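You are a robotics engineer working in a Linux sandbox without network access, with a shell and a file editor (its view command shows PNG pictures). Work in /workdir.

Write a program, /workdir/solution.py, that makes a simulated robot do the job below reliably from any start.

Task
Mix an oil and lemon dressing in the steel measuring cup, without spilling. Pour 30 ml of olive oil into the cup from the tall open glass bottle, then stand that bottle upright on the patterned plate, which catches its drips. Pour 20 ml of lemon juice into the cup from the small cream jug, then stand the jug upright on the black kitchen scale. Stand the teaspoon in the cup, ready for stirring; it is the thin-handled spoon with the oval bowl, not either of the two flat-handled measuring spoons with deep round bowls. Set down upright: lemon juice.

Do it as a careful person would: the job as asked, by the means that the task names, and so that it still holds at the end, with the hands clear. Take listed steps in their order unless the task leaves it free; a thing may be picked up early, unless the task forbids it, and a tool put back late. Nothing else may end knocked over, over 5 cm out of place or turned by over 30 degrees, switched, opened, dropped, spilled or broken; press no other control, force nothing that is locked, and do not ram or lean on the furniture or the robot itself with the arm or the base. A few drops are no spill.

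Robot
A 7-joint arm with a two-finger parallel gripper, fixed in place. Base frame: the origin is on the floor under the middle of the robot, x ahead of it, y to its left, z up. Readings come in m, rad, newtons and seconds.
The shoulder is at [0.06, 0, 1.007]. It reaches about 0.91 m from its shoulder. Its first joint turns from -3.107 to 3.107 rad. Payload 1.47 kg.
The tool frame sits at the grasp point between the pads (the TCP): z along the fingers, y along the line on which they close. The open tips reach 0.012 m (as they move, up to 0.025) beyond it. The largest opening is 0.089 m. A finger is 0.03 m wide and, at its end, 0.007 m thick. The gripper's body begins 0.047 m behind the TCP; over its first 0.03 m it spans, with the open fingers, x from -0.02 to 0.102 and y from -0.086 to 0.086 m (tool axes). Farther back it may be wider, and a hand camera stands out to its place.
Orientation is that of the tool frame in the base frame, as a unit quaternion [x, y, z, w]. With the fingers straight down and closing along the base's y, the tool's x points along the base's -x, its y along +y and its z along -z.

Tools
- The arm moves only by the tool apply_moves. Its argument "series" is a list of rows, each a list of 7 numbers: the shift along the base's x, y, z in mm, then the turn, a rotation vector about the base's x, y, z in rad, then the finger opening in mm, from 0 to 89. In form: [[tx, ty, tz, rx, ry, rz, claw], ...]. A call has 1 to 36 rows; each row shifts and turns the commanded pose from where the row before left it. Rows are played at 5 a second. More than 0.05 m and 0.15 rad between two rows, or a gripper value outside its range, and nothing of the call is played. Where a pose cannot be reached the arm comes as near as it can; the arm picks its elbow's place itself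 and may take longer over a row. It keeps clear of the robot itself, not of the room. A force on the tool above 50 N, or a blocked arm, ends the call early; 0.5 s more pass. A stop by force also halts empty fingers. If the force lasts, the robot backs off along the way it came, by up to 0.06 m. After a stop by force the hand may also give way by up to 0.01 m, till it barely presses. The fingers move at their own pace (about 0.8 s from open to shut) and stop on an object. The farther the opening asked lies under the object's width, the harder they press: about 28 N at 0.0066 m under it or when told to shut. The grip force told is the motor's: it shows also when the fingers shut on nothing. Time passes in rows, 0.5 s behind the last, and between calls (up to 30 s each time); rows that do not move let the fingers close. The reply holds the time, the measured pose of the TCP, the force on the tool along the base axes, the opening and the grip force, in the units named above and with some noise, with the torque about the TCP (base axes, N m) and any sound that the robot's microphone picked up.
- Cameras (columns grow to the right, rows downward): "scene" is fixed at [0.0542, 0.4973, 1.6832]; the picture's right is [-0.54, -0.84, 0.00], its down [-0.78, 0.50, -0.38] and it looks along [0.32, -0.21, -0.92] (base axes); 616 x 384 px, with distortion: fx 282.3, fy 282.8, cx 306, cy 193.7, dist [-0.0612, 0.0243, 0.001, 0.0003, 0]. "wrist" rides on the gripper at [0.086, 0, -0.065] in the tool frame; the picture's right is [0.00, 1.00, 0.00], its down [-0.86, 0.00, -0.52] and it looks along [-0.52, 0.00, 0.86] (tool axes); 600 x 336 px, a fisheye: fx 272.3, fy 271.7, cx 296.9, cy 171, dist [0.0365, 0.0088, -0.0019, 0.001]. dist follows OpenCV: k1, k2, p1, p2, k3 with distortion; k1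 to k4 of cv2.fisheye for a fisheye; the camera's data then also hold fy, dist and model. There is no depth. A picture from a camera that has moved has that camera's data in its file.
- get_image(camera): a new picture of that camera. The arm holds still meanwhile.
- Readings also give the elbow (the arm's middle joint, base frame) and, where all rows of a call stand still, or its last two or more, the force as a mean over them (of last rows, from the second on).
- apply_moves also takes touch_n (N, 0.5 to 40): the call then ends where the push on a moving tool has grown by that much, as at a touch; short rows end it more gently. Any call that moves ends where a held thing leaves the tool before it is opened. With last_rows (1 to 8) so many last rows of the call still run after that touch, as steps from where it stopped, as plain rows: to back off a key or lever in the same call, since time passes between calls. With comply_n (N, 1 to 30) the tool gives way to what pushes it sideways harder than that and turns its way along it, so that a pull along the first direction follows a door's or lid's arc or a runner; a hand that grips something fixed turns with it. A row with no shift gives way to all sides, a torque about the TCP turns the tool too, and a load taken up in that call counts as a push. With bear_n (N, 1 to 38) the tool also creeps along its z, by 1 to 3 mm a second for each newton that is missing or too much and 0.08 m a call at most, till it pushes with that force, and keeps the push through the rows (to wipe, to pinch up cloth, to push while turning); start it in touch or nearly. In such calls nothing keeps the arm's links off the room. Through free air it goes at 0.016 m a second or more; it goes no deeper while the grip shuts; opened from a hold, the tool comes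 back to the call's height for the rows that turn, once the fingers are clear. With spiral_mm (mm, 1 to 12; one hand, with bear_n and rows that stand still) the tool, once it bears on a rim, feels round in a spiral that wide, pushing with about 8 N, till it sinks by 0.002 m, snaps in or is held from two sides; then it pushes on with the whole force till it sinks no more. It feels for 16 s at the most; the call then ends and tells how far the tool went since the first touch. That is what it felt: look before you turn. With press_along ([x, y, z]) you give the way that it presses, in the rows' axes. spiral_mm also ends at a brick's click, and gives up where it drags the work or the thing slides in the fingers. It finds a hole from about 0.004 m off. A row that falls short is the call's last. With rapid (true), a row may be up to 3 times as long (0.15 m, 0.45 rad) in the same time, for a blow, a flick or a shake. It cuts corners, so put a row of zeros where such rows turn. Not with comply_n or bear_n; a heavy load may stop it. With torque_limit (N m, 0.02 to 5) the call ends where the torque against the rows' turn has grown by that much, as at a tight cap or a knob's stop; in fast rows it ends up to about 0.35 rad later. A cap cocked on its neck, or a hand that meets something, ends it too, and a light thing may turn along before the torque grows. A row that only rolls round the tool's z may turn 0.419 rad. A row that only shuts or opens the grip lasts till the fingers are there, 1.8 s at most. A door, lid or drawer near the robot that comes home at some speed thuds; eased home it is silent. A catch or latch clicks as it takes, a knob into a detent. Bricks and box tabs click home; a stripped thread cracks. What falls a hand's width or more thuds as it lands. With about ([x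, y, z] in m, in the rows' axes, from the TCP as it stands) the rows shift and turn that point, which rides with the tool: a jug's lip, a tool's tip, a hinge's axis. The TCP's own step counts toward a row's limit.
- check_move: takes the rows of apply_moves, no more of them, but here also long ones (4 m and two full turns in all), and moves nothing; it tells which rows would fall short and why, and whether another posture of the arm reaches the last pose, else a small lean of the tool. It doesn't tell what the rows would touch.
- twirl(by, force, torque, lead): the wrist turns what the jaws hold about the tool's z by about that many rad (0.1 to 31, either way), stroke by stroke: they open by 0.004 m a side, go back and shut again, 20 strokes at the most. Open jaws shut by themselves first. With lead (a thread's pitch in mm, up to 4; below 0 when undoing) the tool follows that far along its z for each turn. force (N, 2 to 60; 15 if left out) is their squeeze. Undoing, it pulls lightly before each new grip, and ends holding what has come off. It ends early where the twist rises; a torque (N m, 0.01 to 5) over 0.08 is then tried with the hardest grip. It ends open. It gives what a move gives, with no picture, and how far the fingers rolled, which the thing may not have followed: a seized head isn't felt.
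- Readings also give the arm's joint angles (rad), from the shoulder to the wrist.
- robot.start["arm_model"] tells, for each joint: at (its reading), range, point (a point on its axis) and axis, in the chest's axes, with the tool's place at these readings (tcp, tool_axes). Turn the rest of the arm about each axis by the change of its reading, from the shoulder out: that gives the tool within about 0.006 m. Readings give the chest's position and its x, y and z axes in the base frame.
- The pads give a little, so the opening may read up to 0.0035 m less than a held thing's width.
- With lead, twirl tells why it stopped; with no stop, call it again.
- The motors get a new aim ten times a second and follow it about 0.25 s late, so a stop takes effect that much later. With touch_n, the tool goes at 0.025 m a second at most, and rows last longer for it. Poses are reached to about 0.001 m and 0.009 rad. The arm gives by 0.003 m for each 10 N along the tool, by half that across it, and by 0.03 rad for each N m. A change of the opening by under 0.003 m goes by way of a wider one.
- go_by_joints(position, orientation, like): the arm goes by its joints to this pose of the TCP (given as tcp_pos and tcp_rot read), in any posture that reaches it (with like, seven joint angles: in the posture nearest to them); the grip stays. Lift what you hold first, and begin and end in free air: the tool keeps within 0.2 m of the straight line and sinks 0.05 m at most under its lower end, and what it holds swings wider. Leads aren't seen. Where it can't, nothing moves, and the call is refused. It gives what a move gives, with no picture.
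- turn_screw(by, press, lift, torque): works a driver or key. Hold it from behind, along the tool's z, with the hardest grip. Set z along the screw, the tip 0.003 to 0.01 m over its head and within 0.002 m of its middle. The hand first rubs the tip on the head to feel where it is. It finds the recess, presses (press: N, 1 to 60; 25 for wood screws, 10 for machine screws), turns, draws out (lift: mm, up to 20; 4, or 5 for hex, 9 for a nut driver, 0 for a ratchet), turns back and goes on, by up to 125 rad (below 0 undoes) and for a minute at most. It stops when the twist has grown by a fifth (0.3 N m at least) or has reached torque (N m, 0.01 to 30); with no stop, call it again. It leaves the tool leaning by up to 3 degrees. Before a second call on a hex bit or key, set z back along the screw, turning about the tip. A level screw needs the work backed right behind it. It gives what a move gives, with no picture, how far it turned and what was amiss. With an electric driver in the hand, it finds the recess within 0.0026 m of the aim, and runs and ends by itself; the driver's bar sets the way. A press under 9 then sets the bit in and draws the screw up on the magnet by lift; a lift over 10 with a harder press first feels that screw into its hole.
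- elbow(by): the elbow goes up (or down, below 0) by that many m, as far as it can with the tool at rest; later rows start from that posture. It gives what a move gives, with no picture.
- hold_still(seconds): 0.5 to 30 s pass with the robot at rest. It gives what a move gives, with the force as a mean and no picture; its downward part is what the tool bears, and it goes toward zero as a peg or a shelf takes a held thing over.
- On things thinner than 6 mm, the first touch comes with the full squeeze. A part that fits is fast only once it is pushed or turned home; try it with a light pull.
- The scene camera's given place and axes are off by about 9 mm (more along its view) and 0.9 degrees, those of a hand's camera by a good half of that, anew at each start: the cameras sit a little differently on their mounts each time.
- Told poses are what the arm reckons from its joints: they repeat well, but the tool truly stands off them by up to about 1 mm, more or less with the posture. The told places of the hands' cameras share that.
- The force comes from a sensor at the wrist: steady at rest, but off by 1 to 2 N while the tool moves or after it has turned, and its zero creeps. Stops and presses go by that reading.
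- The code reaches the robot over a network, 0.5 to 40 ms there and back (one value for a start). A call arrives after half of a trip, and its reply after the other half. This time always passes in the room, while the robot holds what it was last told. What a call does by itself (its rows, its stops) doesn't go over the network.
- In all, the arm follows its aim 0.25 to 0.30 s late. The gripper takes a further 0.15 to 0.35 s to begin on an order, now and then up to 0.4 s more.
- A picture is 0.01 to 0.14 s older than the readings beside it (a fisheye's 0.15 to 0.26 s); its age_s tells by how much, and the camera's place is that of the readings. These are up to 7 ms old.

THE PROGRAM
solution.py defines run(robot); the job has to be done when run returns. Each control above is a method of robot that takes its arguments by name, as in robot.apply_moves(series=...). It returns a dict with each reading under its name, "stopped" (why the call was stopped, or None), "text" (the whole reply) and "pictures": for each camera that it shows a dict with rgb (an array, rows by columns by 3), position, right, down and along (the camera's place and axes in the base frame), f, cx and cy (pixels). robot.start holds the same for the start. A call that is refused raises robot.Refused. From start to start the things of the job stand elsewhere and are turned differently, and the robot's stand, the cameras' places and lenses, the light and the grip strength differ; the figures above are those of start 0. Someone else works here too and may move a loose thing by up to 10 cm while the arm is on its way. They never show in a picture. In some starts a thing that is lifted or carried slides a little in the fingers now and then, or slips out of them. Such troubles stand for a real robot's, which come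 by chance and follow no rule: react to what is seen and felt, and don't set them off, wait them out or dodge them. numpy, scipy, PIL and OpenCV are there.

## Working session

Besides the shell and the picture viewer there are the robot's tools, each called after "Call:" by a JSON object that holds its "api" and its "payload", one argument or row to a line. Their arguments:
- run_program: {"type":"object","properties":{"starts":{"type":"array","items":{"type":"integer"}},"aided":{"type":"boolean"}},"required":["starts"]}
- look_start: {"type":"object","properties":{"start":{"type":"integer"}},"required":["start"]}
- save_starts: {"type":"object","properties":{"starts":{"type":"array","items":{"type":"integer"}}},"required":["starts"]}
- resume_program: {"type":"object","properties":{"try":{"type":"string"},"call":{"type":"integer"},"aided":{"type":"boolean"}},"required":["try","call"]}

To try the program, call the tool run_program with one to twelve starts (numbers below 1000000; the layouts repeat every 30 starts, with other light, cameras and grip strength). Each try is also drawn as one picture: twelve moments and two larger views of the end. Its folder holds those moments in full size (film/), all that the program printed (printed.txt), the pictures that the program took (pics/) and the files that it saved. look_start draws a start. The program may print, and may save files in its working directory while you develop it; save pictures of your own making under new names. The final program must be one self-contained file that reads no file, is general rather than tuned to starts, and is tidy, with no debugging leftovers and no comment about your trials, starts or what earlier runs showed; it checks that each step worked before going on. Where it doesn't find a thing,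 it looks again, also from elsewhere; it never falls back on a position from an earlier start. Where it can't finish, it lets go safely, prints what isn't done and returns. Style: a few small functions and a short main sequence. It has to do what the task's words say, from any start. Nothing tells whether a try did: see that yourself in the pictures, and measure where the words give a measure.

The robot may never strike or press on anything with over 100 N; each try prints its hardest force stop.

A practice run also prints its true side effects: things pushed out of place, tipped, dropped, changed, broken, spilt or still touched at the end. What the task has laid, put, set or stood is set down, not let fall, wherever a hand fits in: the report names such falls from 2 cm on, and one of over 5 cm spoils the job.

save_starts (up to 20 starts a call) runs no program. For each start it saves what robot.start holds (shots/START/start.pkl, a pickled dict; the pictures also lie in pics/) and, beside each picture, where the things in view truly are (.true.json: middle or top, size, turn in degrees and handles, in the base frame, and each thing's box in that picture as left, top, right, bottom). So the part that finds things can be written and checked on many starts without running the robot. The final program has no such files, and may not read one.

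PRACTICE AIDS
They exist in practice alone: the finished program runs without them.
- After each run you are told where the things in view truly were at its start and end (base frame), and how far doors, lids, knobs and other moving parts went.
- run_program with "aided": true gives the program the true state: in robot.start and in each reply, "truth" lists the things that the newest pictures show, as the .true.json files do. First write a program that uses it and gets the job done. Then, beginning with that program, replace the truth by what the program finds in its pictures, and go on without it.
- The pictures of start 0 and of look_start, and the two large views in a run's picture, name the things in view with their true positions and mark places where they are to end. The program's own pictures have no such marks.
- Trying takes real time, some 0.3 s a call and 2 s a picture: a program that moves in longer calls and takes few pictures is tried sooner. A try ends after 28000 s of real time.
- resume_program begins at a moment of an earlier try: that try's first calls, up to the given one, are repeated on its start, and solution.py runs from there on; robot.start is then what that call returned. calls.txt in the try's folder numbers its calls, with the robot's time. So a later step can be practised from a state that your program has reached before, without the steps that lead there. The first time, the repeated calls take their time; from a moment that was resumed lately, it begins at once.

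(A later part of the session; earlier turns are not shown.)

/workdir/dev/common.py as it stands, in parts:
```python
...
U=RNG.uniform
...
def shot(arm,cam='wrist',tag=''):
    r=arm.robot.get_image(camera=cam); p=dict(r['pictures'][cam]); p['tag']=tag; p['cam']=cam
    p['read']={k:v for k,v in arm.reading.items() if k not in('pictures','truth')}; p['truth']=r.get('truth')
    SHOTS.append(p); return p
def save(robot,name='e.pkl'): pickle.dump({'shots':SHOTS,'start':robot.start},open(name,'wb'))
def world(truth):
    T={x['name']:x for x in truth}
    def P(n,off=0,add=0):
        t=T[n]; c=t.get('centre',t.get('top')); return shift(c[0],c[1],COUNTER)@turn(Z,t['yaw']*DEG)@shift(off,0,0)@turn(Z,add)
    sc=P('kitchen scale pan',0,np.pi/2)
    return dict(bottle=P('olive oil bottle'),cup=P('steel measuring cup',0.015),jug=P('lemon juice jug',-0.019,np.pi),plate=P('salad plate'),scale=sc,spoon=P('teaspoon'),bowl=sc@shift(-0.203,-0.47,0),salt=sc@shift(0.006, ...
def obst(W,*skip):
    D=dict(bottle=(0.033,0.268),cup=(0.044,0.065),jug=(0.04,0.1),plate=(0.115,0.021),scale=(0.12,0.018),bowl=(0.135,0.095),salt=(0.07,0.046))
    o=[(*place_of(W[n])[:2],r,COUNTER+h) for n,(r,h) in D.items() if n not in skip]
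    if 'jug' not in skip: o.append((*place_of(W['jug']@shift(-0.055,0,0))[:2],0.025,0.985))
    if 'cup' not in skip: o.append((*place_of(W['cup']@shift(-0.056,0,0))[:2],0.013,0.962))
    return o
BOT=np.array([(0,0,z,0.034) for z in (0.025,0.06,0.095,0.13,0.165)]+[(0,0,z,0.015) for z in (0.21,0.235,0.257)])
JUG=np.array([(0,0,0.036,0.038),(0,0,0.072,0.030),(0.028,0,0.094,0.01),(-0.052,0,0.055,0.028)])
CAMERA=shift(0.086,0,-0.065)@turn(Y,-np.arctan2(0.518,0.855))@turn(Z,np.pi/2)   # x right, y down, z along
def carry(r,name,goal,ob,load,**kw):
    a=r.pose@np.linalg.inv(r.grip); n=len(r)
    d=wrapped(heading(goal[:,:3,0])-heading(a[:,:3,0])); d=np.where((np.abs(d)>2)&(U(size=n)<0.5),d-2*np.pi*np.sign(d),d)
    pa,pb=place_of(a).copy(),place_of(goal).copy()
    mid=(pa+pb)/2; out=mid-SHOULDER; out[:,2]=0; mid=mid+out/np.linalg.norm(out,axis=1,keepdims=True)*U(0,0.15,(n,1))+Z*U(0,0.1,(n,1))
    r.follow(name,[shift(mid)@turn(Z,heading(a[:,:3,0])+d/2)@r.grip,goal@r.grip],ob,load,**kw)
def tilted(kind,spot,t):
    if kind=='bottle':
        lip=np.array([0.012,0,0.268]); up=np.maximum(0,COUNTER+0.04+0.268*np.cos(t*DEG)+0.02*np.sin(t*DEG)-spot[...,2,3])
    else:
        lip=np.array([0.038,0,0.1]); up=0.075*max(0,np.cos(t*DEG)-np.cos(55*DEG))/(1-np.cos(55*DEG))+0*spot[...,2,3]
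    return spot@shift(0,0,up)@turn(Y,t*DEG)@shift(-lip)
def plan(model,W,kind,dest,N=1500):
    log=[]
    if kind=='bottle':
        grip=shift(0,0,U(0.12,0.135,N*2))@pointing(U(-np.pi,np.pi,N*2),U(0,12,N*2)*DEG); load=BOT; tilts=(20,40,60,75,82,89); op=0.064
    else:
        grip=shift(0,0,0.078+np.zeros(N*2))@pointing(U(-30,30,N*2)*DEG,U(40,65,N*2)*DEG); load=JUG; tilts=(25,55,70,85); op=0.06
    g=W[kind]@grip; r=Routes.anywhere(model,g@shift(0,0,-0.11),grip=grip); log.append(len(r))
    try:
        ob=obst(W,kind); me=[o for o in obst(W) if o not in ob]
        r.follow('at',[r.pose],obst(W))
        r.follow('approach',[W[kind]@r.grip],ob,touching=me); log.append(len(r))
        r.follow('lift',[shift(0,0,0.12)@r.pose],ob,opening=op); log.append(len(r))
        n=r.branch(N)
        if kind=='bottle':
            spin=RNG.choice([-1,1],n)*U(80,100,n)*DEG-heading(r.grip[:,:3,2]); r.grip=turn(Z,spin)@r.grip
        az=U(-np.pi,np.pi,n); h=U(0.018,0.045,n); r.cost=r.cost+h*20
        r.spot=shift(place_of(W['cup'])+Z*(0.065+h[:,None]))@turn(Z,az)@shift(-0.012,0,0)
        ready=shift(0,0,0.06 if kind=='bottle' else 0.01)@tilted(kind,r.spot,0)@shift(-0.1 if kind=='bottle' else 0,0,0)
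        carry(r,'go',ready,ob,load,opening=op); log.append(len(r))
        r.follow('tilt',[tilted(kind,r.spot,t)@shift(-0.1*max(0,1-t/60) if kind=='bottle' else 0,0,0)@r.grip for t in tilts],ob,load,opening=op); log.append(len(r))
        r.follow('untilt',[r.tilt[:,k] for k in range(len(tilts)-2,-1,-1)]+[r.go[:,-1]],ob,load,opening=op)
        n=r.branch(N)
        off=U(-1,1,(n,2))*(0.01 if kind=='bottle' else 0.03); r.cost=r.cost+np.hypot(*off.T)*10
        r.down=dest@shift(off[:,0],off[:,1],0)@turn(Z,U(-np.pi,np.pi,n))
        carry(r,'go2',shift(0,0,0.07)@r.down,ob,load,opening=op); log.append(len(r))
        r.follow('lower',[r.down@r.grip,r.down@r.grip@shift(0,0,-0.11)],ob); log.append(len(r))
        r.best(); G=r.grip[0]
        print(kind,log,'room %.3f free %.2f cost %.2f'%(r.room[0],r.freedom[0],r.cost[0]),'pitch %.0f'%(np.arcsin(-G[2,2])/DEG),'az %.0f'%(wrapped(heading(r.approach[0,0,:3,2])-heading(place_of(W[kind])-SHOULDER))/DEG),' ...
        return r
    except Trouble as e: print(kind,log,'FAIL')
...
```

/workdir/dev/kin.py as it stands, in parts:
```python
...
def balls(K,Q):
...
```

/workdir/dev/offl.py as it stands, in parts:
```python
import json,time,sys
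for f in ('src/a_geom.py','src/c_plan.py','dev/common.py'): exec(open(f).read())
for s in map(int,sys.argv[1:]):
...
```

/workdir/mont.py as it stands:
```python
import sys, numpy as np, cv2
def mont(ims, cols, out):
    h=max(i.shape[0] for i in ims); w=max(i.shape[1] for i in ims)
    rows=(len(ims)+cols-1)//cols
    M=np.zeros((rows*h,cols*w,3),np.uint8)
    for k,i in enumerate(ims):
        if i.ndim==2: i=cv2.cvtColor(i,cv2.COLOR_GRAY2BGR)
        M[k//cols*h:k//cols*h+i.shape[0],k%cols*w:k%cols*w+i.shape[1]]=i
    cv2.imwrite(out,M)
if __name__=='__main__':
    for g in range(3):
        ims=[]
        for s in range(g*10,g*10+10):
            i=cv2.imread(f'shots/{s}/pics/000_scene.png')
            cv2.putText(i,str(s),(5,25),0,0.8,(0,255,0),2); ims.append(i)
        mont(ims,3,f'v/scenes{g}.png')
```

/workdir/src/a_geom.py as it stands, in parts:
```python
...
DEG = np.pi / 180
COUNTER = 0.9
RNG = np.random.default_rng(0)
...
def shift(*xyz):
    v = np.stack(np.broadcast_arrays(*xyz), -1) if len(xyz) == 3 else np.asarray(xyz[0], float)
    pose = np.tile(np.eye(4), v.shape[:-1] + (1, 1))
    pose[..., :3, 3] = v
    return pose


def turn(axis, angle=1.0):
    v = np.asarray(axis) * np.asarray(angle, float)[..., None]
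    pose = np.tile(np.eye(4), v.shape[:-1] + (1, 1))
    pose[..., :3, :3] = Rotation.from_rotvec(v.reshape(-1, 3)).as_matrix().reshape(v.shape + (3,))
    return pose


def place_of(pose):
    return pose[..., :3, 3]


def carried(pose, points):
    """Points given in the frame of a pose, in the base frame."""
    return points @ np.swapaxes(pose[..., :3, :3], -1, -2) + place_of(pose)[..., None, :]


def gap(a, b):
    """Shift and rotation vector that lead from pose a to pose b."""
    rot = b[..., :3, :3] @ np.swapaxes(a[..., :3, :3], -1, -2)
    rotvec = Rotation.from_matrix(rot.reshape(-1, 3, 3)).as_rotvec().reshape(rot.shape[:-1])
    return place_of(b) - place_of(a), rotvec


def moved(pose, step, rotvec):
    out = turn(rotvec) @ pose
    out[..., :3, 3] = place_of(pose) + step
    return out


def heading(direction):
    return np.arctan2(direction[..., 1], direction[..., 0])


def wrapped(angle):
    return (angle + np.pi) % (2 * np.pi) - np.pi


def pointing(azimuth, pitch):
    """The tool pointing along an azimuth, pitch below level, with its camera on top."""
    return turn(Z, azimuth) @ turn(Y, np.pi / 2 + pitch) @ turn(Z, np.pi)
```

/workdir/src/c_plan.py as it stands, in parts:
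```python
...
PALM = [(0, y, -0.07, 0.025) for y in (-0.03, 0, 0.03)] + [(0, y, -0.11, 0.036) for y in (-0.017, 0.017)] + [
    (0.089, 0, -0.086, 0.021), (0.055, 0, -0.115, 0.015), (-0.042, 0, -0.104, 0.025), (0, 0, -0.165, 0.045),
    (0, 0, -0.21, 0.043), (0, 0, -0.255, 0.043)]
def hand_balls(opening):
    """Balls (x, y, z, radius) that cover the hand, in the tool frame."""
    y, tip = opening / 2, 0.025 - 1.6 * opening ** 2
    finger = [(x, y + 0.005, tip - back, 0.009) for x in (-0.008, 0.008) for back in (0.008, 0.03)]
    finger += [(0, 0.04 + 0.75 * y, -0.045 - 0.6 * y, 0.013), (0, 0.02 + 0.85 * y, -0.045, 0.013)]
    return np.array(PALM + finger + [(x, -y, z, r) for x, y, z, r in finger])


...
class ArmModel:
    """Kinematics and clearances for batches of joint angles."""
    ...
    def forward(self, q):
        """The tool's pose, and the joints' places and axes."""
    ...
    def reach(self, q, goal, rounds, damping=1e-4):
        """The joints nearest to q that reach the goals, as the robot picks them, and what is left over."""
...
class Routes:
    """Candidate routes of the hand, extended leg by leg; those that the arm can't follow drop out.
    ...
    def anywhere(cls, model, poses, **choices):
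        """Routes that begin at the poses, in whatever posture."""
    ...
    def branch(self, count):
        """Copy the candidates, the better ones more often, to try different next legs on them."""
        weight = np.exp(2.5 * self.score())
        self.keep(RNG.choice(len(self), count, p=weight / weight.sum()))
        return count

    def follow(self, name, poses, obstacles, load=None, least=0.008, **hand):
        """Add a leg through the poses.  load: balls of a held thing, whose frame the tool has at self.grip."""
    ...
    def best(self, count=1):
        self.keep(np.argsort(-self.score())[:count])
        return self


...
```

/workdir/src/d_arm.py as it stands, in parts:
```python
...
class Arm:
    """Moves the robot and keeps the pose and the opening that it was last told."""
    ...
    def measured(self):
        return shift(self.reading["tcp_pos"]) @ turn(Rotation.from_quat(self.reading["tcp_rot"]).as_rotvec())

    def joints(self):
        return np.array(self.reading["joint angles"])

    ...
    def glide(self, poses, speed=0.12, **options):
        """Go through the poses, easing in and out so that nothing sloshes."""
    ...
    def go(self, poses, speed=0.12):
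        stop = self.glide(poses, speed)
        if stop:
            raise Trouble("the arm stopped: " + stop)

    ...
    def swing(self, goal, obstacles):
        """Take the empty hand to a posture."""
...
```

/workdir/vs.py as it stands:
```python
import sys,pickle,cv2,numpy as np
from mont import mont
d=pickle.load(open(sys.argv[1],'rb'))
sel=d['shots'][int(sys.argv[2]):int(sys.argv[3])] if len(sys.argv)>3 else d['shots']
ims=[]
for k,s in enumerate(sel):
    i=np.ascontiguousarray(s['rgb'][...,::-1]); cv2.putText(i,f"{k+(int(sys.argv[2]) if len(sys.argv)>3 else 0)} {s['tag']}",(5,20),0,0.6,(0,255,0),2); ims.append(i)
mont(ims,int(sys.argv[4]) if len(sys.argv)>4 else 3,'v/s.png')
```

View /workdir/v/s.png

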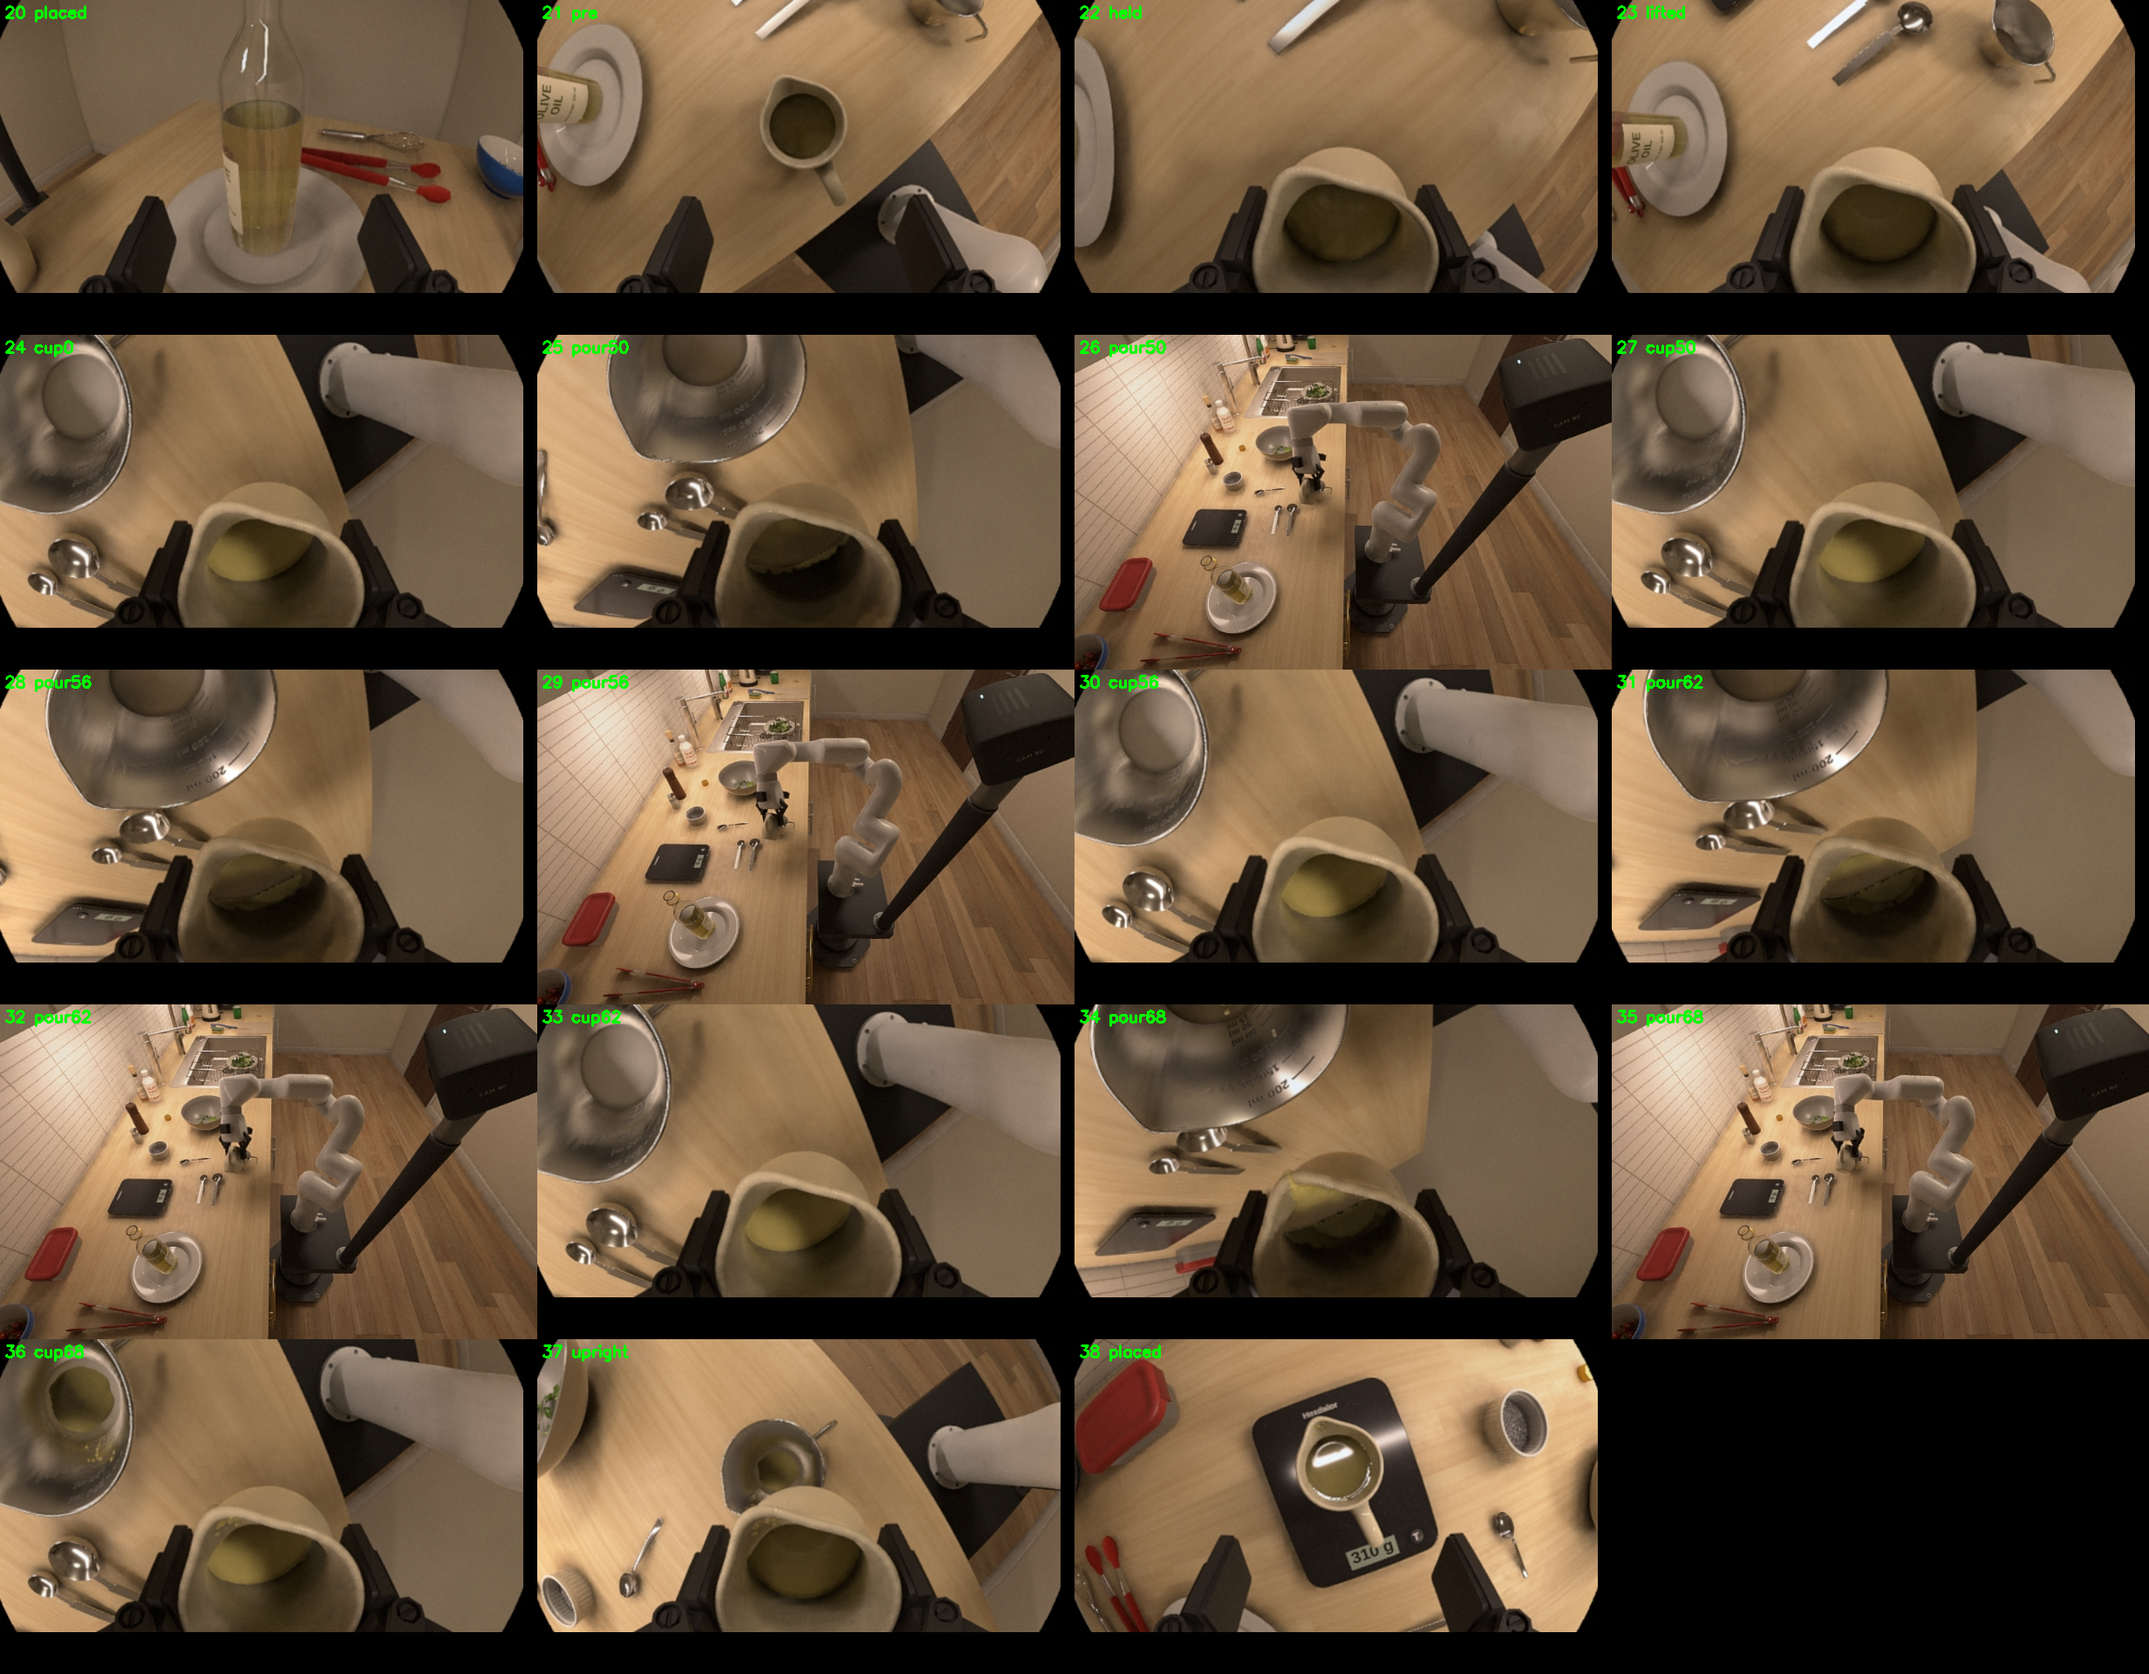

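```bash
cd /workdir; python3 - <<'E'
s=open('dev/common.py').read()
s=s.replace("o=[(*place_of(W[n])[:2],r,COUNTER+h) for","o=[(*place_of(W[n])[:2],r,W[n][2,3]+h) for")
s=s.replace("0.013,0.962))","0.013,W['cup'][2,3]+0.062))")
s=s.replace("@turn(Z,az)@shift(-0.012,0,0)","@turn(Z,az)@shift(-0.003 if kind=='bottle' else 0.005,0,0)")
s=s.replace("U(40,65,N*2)*DEG","U(40,55,N*2)*DEG")
s=s.replace("COUNTER+0.04+0.268*np.cos","COUNTER+0.055+0.268*np.cos")
s+='''
def seen(cam,points,balls):
    """for each camera pose: are all points in the picture and clear of the balls (n,k,4)"""
    d=points-place_of(cam)[:,None]; far=np.linalg.norm(d,axis=2); d=d/far[...,None]
    loc=d@cam[:,:3,:3]; t=np.arccos(loc[...,2]); uv=loc[...,:2]*(t/np.sin(t))[...,None]
    ok=((np.abs(uv[...,1])<0.56)&(t<0.98)).all(1)
    c=balls[...,:3]-place_of(cam)[:,None]; al=d@c.swapaxes(1,2); miss=(c**2).sum(2)[:,None]-al**2
    return ok&~((al>0)&(al<far[...,None])&(miss<balls[:,None,:,3]**2)).any((1,2))
def view(model,q,grip,target,radius,elev,dist,ob,load,op,maxtilt,N=40000):
    now=model.forward(q[None])[0][0]
    goal=turn(Z,RNG.normal(0,0.5,N))@turn(RNG.normal(0,0.45,(N,3)))@now
    ray=np.c_[U(-0.85,0.85,N),U(-0.45,0.2,N)]; t=np.linalg.norm(ray,axis=1,keepdims=True); ray=np.c_[np.sin(t)*ray/t,np.cos(t)]
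    cam=goal@CAMERA; d=(cam[:,:3,:3]@ray[...,None])[...,0]; far=U(*dist,(N,1))
    goal[:,:3,3]+=target-d*far-place_of(cam)
    e=np.arcsin(-d[:,2])/DEG; k=((goal@np.linalg.inv(grip))[:,2,2]>np.cos(maxtilt*DEG))&(e>elev[0])&(e<elev[1])
    goal,far,e,ray=goal[k],far[k,0],e[k],ray[k]
    hb=hand_balls(op)[len(PALM):]; balls=np.r_[np.c_[carried(np.linalg.inv(grip),load[:,:3]),load[:,3]],hb]
    a=np.linspace(0,2*np.pi,10,endpoint=False); pts=target+radius*np.c_[np.cos(a),np.sin(a),0*a]
    k=seen(goal@CAMERA,pts,np.concatenate([carried(goal,balls[:,:3]),np.broadcast_to(balls[:,3:],(len(goal),len(balls),1))],2))
    goal,far,e,ray=goal[k],far[k],e[k],ray[k]; n0=len(goal)
    r=Routes(model,np.tile(q,(len(goal),1)),grip=np.tile(grip,(len(goal),1,1)),goal=goal,far=far,e=e,ray=ray)
    r.cost=far*5+np.linalg.norm(np.hstack(gap(r.pose,goal)),axis=1)*0.5
    r.best(500); r.follow('look',[r.goal],ob,load,opening=op); n=len(r); r.best(); print('view',n0,n,r.e,r.far,r.ray,r.room)
    return r.look[0,0]
def survey(arm,W):
    arm.go([shift(0,0,0.1)@arm.pose]); top=arm.pose
    ob=[(0,0,2,1.2)]
    return top
def move_cup(model,W,N=3000):
    grip=turn(Z,U(-2,2,N)+np.pi*0)@shift(0.0385,0,0.052)@turn(Y,13*DEG)@turn(Z,RNG.choice([-1,1],N)*np.pi/2)@pointing(0,U(65,115,N)*DEG)
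    grip=grip[np.abs(wrapped(heading(place_of(grip))))>0.7]
    r=Routes.anywhere(model,W['cup']@grip@shift(0,0,-0.08),grip=grip)
    ob=obst(W,'cup'); me=[o for o in obst(W) if o not in ob]; CUP=np.array([(0,0,0.04,0.045)])
    r.follow('at',[r.pose],obst(W),opening=0.03); r.follow('approach',[W['cup']@r.grip],ob,touching=me,opening=0.03)
    r.follow('lift',[shift(0,0,0.1)@r.pose],ob,opening=0.01); n=r.branch(1500)
    r.down=W['scale']@shift(0,0,0.018)@turn(Z,U(-np.pi,np.pi,n)); r.cost=r.cost+0.5*np.maximum(0,(r.down[:,:3,0]@W['scale'][:3,0]))
    carry(r,'go',shift(0,0,0.06)@r.down,ob,CUP,opening=0.01)
    r.follow('lower',[r.down@r.grip,r.down@r.grip@shift(0,0,-0.08)],ob,opening=0.03); r.best(); print('cup',r.room,r.freedom)
    return r
'''
open('dev/common.py','w').write(s)
E
cat > dev/e4.py <<'E'
def run(robot):
    arm=Arm(robot); W=world(robot.start['truth']); m=arm.model
    arm.go([shift(0,0,0.08)@arm.pose])
    try:
      r=move_cup(m,W); arm.grip(0.03); arm.swing(r.first[0],obst(W)); arm.go(r.approach[0]); print('grip',arm.grip(0.0))
      arm.go(r.lift[0]); arm.go(r.go[0]); arm.glide([shift(0,0,0.008)@r.lower[0,0]]); print(arm.glide([shift(0,0,-0.01)@r.lower[0,0]],0.01,touch_n=3))
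      arm.grip(0.03); arm.go([r.lower[0,1]]); arm.grip(0.089); W['cup']=r.down[0]
      s=shot(arm,'scene','cupmoved'); t=[t for t in s['truth'] if 'measuring cup' in t['name']]; print(t,place_of(W['cup']))
      if t: W['cup']=shift(*t[0]['centre'][:2],0.918)@turn(Z,t[0]['yaw']*DEG)@shift(0.015,0,0); print(place_of(W['cup']))
      for kind,dest,op,angles,load,safe in (('bottle',W['plate']@shift(0,0,0.008),0.064,(84,85,85.5,86,86.5),BOT,66),('jug',W['jug'],0.06,(64,67,69,71,73),JUG,48)):
        r=plan(m,W,kind,dest)
        arm.swing(r.first[0],obst(W)); shot(arm,tag='pre')
        arm.go(r.approach[0]); print('grip',arm.grip(0.0))
        arm.go(r.lift[0]); shot(arm,tag='lifted')
        arm.go(r.go[0]); arm.go(r.tilt[0,:3 if kind=='bottle' else 1])
        home=tilted(kind,r.spot[0],safe-4)@r.grip[0]; arm.go([home]); c=place_of(W['cup'])+Z*0.04
        a=(m,arm.joints(),r.grip[0]); b=(obst(W,kind),load,op,safe)
        looks={}
        for name,args in (('side',(c,0.042,(54,62),(0.11,0.22))),('top',(c,0.042,(76,90),(0.11,0.22))),('disp',(place_of(W['scale']@shift(-0.092,0,0.016)),0.02,(55,90),(0.14,0.28)))):
            try: looks[name]=view(*a,*args,*b)
            except Trouble: print('no view',name)
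        def inspect(tag):
            for name,p in looks.items():
                arm.go([p]); shot(arm,tag=f'{name}{tag}'); arm.go([home])
        inspect(0)
        for a in angles:
            arm.go([tilted(kind,r.spot[0],t)@r.grip[0] for t in (a-8,a-4)]); arm.go([tilted(kind,r.spot[0],a)@r.grip[0]],0.02)
            t0=arm.reading['clock']; arm.reading=robot.hold_still(seconds=1.0)
            print(a,t0,arm.reading['clock'],arm.reading['ft_force'],arm.reading['wrist_torque'],np.arccos((arm.measured()@np.linalg.inv(r.grip[0]))[2,2])/DEG,[k for k in arm.reading if 'sound' in k or 'heard' in k])
            if kind=='jug': shot(arm,tag=f'pour{a}')
            arm.go([tilted(kind,r.spot[0],t)@r.grip[0] for t in (a-4,a-8)]+[home]); inspect(a)
        arm.go(r.untilt[0,-3 if kind=='bottle' else -2:]); shot(arm,tag='upright')
        arm.go(r.go2[0]); arm.glide([shift(0,0,0.012)@r.lower[0,0]]); print(arm.glide([shift(0,0,-0.01)@r.lower[0,0]],0.01,touch_n=3))
        arm.grip(0.089); arm.go([r.lower[0,1]]); shot(arm,tag='placed'); W[kind]=r.down[0]
    finally: save(robot)
E
cat > dev/t_e4.py <<'E'
import sys,json
for S in sys.argv[1:]:
    st=pickle.load(open(f'shots/{S}/start.pkl','rb')); T=json.load(open(f'shots/{S}/pics/000_scene.true.json'))
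    W=world(T if isinstance(T,list) else T['things']); m=ArmModel(st); print('start',S)
    r=move_cup(m,W); W['cup']=r.down[0]
    for kind,dest,op,load,safe in (('bottle',W['plate']@shift(0,0,0.008),0.064,BOT,66),('jug',W['jug'],0.06,JUG,48)):
        r=plan(m,W,kind,dest)
        if r is None: continue
        q=r.first
        for p in [*r.approach[0],*r.lift[0],*r.go[0],*r.tilt[0,:3 if kind=='bottle' else 1],tilted(kind,r.spot[0],safe-4)@r.grip[0]]:
            a=m.forward(q)[0][0]; st_,rv=gap(a,p)
            for f in np.linspace(0,1,20): q,_=m.reach(q,moved(a,st_*f,rv*f)[None],2)
        c=place_of(W['cup'])+Z*0.04
        for name,args in (('side',(c,0.042,(54,62),(0.11,0.22))),('top',(c,0.042,(76,90),(0.11,0.22))),('disp',(place_of(W['scale']@shift(-0.092,0,0.016)),0.02,(55,90),(0.14,0.28)))):
            try: view(m,q[0],r.grip[0],*args,obst(W,kind),load,op,safe)
            except Trouble: print('no view',name)
        W[kind]=r.down[0]
E
cat src/a_geom.py src/c_plan.py src/d_arm.py dev/common.py dev/t_e4.py > /tmp/t.py; time OMP_NUM_THREADS=1 python3 /tmp/t.py 1 25 26 27
```

```text
start 1
cup [0.0228] [0.4202]
bottle [642, 377, 367, 326, 172, 407, 310] room 0.031 free 0.73 cost 1.03 pitch 4 az 72 h 0.056 [ 0.1 -0.7 -1.7  2.2  0.7  1.4 -2.1]
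view 177 104 [54.4641] [0.1667] [[ 0.5727 -0.2133  0.7915]] [0.0306]
view 67 54 [78.0938] [0.1903] [[0.6336 0.0795 0.7696]] [0.0434]
view 1493 202 [62.6056] [0.1666] [[0.6622 0.0032 0.7493]] [0.0368]
jug [1455, 420, 412, 393] FAIL
start 25
cup [0.023] [0.6895]
bottle [602, 351, 333, 297, 156, 422, 259] room 0.029 free 0.62 cost 1.01 pitch 5 az -98 h 0.055 [-0.5  0.5 -0.5  1.7 -0.8  2.1  2.3]
view 85 49 [56.3323] [0.1848] [[-0.6541 -0.0698  0.7532]] [0.0433]
view 28 18 [80.6274] [0.1879] [[-0.6255  0.045   0.7789]] [0.0423]
view 1297 212 [65.046] [0.1572] [[-0.7477  0.109   0.6551]] [0.0286]
jug [1555, 1110, 1106, 30] FAIL
start 26
cup [0.0227] [0.7516]
bottle [866, 533, 532, 291, 142, 369, 269] room 0.021 free 0.56 cost 0.72 pitch 2 az 73 h 0.043 [ 0.4 -1.4 -1.6  1.9  0.2  1.1 -1.6]
view 144 70 [56.2236] [0.1845] [[0.6088 0.1484 0.7793]] [0.0329]
view 59 40 [78.0175] [0.1819] [[0.6451 0.1305 0.7529]] [0.0368]
view 1251 171 [61.4253] [0.193] [[ 0.7296 -0.0734  0.6799]] [0.0298]
jug [1137, 585, 583] FAIL
start 27
cup [0.0232] [0.4038]
bottle [666, 416, 404, 306, 159, 364, 274] room 0.030 free 0.72 cost 0.97 pitch 10 az -69 h 0.055 [ 0.2  0.1  0.1  2.1 -1.1  1.8  2.3]
view 137 67 [61.442] [0.1665] [[-0.6295 -0.1624  0.7599]] [0.0333]
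view 59 42 [78.8079] [0.1819] [[-0.6472  0.0311  0.7617]] [0.041]
view 1692 235 [63.0354] [0.1644] [[-0.7065 -0.0927  0.7016]] [0.0304]
jug [428, 131, 131, 6] FAIL
real	0m18.294s
user	0m16.966s
sys	0m1.142s
```

```bash
cd /workdir; python3 - <<'E'
s=open('dev/e4.py').read()
s=s.replace("(84,85,85.5,86,86.5),BOT,66),('jug',W['jug'],0.06,(64,67,69,71,73),JUG,48)):","(84,85,85.5,86,86.5,87) if W['scale'][1,3]>-0.2 else (84,85,85,85,86,86),BOT,66),):")
open('dev/e4.py','w').write(s)
E
cat src/a_geom.py src/c_plan.py src/d_arm.py dev/common.py dev/e4.py > solution.py
```

```text
(no output)
```

Call:
{"api": "run_program", "payload": {
  "starts": [1,25],
  "aided": true
}}

```text
start 1: the program ran to its end; ended at 200 s after 127 calls; force stops 0; side effects: measuring cup was pushed out of place; picture: runs/008_start1/film.png
truly, at the start (base frame, m): olive oil bottle middle [0.326, -0.327, 1.034], turned -133.0 degrees; steel measuring cup middle [0.327, -0.178, 0.932], turned 1.0 degrees; salad plate middle [0.549, 0.263, 0.911], turned 4.0 degrees; lemon juice jug middle [0.306, 0.062, 0.95], turned 167.0 degrees; kitchen scale pan top [0.751, 0.0, 0.918], turned -90.0 degrees; teaspoon middle [0.557, -0.203, 0.907], turned 17.0 degrees; big measuring spoon middle [0.438, -0.048, 0.909], turned -90.0 degrees
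truly, at the end (base frame, m): olive oil bottle middle [0.55, 0.267, 1.039], turned -65.0 degrees; steel measuring cup middle [0.748, -0.017, 0.95], turned 87.0 degrees; salad plate middle [0.549, 0.263, 0.911], turned 4.0 degrees; lemon juice jug middle [0.306, 0.062, 0.95], turned 167.0 degrees; kitchen scale pan top [0.751, 0.0, 0.918], turned -90.0 degrees; teaspoon middle [0.557, -0.203, 0.907], turned 17.0 degrees; tongs middle [0.656, 0.434, 0.915], turned 0.0 degrees; top drawer middle [0.442, 0.3, 0.779], slid to 0.0 (shut 0.0, open 0.475); whisk middle [0.67, 0.53, 0.92], turned 0.0 degrees; second drawer middle [0.442, 0.3, 0.635], slid to 0.0 (shut 0.0, open 0.475); small measuring spoon middle [0.498, -0.047, 0.906], turned -90.0 degrees; big measuring spoon middle [0.438, -0.048, 0.909], turned -90.0 degrees; kitchen scale middle [0.733, 0.0, 0.909], turned -90.0 degrees
truly, parts that move: top drawer slides from 0 (shut) to 475 (open) mm: 0 at the start, 0 to 0 on the way, 0 at the end; kitchen scale tare button slides from 0 (shut) to 2 (open) mm: -0 at the start, -0 to -0 on the way, -0 at the end; second drawer slides from 0 (shut) to 475 (open) mm: 0 at the start, 0 to 0 on the way, 0 at the end
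cup [0.0228] [0.4202]
grip 0.0068
stopped in row 8: the force on the tool changed by as much as was asked; the commanded pose now lies on the row's line, as far along as the tool got
[{'name': 'steel measuring cup', 'centre': [0.748, -0.017, 0.95], 'size': [0.117, 0.084, 0.065], 'yaw': 87.0, 'tilt': 0, 'foot_top_z': [0.918, 0.983]}] [0.751 0.    0.918]
[ 0.7488 -0.002   0.918 ]
bottle [684, 448, 428, 325, 177, 367, 285] room 0.021 free 0.63 cost 0.74 pitch 5 az -59 h 0.043 [-0.8 -0.   0.8  2.4 -1.2  1.8  2.4]
grip 0.0628
view 79 50 [55.6266] [0.1807] [[-0.6238  0.0899  0.7764]] [0.0308]
view 30 25 [89.0198] [0.1835] [[-0.6389  0.1494  0.7547]] [0.0333]
view 1225 283 [60.6621] [0.1686] [[-0.7498  0.0252  0.6612]] [0.0393]
84 76.2 77.7 [0.5, 1.8, -7.7] [-0.15, -0.22, -0.11] 84.00552872906292 []
85 94.8 96.4 [0.5, 1.8, -7.4] [-0.11, -0.21, -0.1] 84.99240845155472 []
85.5 113.5 115.0 [0.3, 1.7, -7.5] [-0.13, -0.22, -0.07] 85.2928722071129 []
86 132.3 133.8 [0.3, 2.2, -7.4] [-0.14, -0.2, -0.1] 85.91618060575315 []
86.5 150.9 152.5 [0.6, 2.0, -7.3] [-0.15, -0.2, -0.13] 86.5011187387719 []
87 169.5 171.1 [0.2, 2.0, -7.0] [-0.14, -0.19, -0.06] 87.07474981536797 []
stopped in row 11: the force on the tool changed by as much as was asked; the commanded pose now lies on the row's line, as far along as the tool got

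start 25: the program ran to its end; ended at 191 s after 121 calls; force stops 0; side effects: measuring cup was pushed out of place; picture: runs/008_start25/film.png
truly, at the start (base frame, m): olive oil bottle middle [0.017, -0.356, 1.034], turned -98.0 degrees; steel measuring cup middle [0.145, -0.284, 0.932], turned -55.0 degrees; salad plate middle [0.577, -0.221, 0.911], turned 144.0 degrees; lemon juice jug middle [0.467, -0.012, 0.95], turned -97.0 degrees; kitchen scale pan top [0.527, -0.527, 0.918], turned -135.0 degrees; teaspoon middle [0.159, -0.562, 0.907], turned -51.0 degrees; big measuring spoon middle [0.272, -0.339, 0.909], turned -135.0 degrees; small measuring spoon middle [0.315, -0.381, 0.906], turned -135.0 degrees
truly, at the end (base frame, m): olive oil bottle middle [0.583, -0.218, 1.039], turned -55.0 degrees; steel measuring cup middle [0.516, -0.54, 0.95], turned 58.0 degrees; salad plate middle [0.577, -0.221, 0.911], turned 144.0 degrees; lemon juice jug middle [0.467, -0.012, 0.95], turned -97.0 degrees; teaspoon middle [0.159, -0.562, 0.907], turned -51.0 degrees; kitchen scale middle [0.514, -0.514, 0.909], turned -135.0 degrees; small measuring spoon middle [0.315, -0.381, 0.906], turned -135.0 degrees; big measuring spoon middle [0.272, -0.339, 0.909], turned -135.0 degrees; tongs middle [0.771, -0.156, 0.915], turned -45.0 degrees; top drawer middle [0.524, -0.1, 0.779], slid to 0.0 (shut 0.0, open 0.475); lid middle [0.827, -0.474, 0.959], turned -130.0 degrees; salad box middle [0.827, -0.474, 0.93], turned -130.0 degrees; whisk middle [0.849, -0.099, 0.92], turned -45.0 degrees; salt dish middle [0.347, -0.686, 0.923], turned -135.0 degrees
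truly, parts that move: kitchen scale tare button slides from 0 (shut) to 2 (open) mm: -0 at the start, -0 to -0 on the way, -0 at the end; top drawer slides from 0 (shut) to 475 (open) mm: 0 at the start, 0 to 0 on the way, 0 at the end
cup [0.023] [0.6044]
grip 0.0068
stopped in row 8: the force on the tool changed by as much as was asked; the commanded pose now lies on the row's line, as far along as the tool got
[{'name': 'steel measuring cup', 'centre': [0.516, -0.54, 0.95], 'size': [0.117, 0.084, 0.065], 'yaw': 58.0, 'tilt': 0, 'foot_top_z': [0.918, 0.983]}] [ 0.527 -0.527  0.918]
[ 0.5239 -0.5273  0.918 ]
bottle [570, 337, 325, 300, 166, 422, 284] room 0.030 free 0.47 cost 1.04 pitch 8 az 111 h 0.058 [-2.1  0.7 -0.3  1.4  0.9  2.4 -2.5]
grip 0.0628
view 79 42 [56.9648] [0.1834] [[ 0.6308 -0.2261  0.7422]] [0.0435]
view 18 15 [80.6465] [0.1804] [[0.6664 0.0051 0.7456]] [0.0416]
view 1059 270 [58.514] [0.1698] [[0.6618 0.1215 0.7398]] [0.0325]
84 69.3 70.9 [-2.3, 0.8, -6.8] [-0.04, -0.07, -0.21] 83.82398713650288 []
85 87.7 89.2 [-2.4, 0.8, -6.8] [-0.07, -0.09, -0.22] 85.02978932525154 []
85 106.0 107.5 [-2.8, 1.1, -6.2] [-0.13, -0.01, -0.28] 84.69058848872845 []
85 124.6 126.1 [-2.6, 0.8, -6.5] [-0.15, -0.07, -0.23] 84.63266760057651 []
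86 143.4 144.9 [-2.6, 0.6, -6.7] [-0.13, -0.1, -0.2] 85.78580900165147 []
86 162.2 163.8 [-2.6, 0.8, -6.7] [-0.12, -0.12, -0.23] 85.95331440759153 []
stopped in row 4: the force on the tool changed by as much as was asked; the commanded pose now lies on the row's line, as far along as the tool got
```

```bash
cd /workdir; ls -la --time-style=full-iso runs/008* runs/009* | head -40
```

```text
runs/008_start1:
total 18436
drwxr-xr-x 4 agent agent     4096 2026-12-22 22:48:08.097773056 +0000 .
drwxr-xr-x 9 agent agent     4096 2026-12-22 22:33:02.565729766 +0000 ..
-rw-r--r-- 1 agent agent     2831 1970-01-01 00:00:00.000000000 +0000 calls.txt
-rw-r--r-- 1 agent agent 17239360 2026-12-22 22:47:29.013771187 +0000 e.pkl
drwxr-xr-x 2 agent agent     4096 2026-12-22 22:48:08.041773053 +0000 film
-rw-r--r-- 1 agent agent  1581368 1970-01-01 00:00:00.000000000 +0000 film.png
drwxr-xr-x 2 agent agent     4096 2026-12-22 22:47:28.993257827 +0000 pics
-rw-r--r-- 1 agent agent     1325 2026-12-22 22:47:21.605770833 +0000 printed.txt
-rw-r--r-- 1 agent agent    26455 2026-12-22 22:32:55.469227106 +0000 solution.py

runs/008_start25:
total 18468
drwxr-xr-x 4 agent agent     4096 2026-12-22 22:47:56.329772493 +0000 .
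drwxr-xr-x 9 agent agent     4096 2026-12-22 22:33:02.565729766 +0000 ..
-rw-r--r-- 1 agent agent     2681 1970-01-01 00:00:00.000000000 +0000 calls.txt
-rw-r--r-- 1 agent agent 17249381 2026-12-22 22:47:28.945771184 +0000 e.pkl
drwxr-xr-x 2 agent agent     4096 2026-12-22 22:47:56.269772490 +0000 film
-rw-r--r-- 1 agent agent  1601550 1970-01-01 00:00:00.000000000 +0000 film.png
drwxr-xr-x 2 agent agent     4096 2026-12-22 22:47:28.909260832 +0000 pics
-rw-r--r-- 1 agent agent     1324 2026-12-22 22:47:20.969770803 +0000 printed.txt
-rw-r--r-- 1 agent agent    26455 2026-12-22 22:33:02.570733048 +0000 solution.pyls: cannot access 'runs/009*': No such file or directory
```

```bash
cd /workdir; python3 vs.py runs/008_start1/e.pkl 3 24 3
```

```text
(no output)
```

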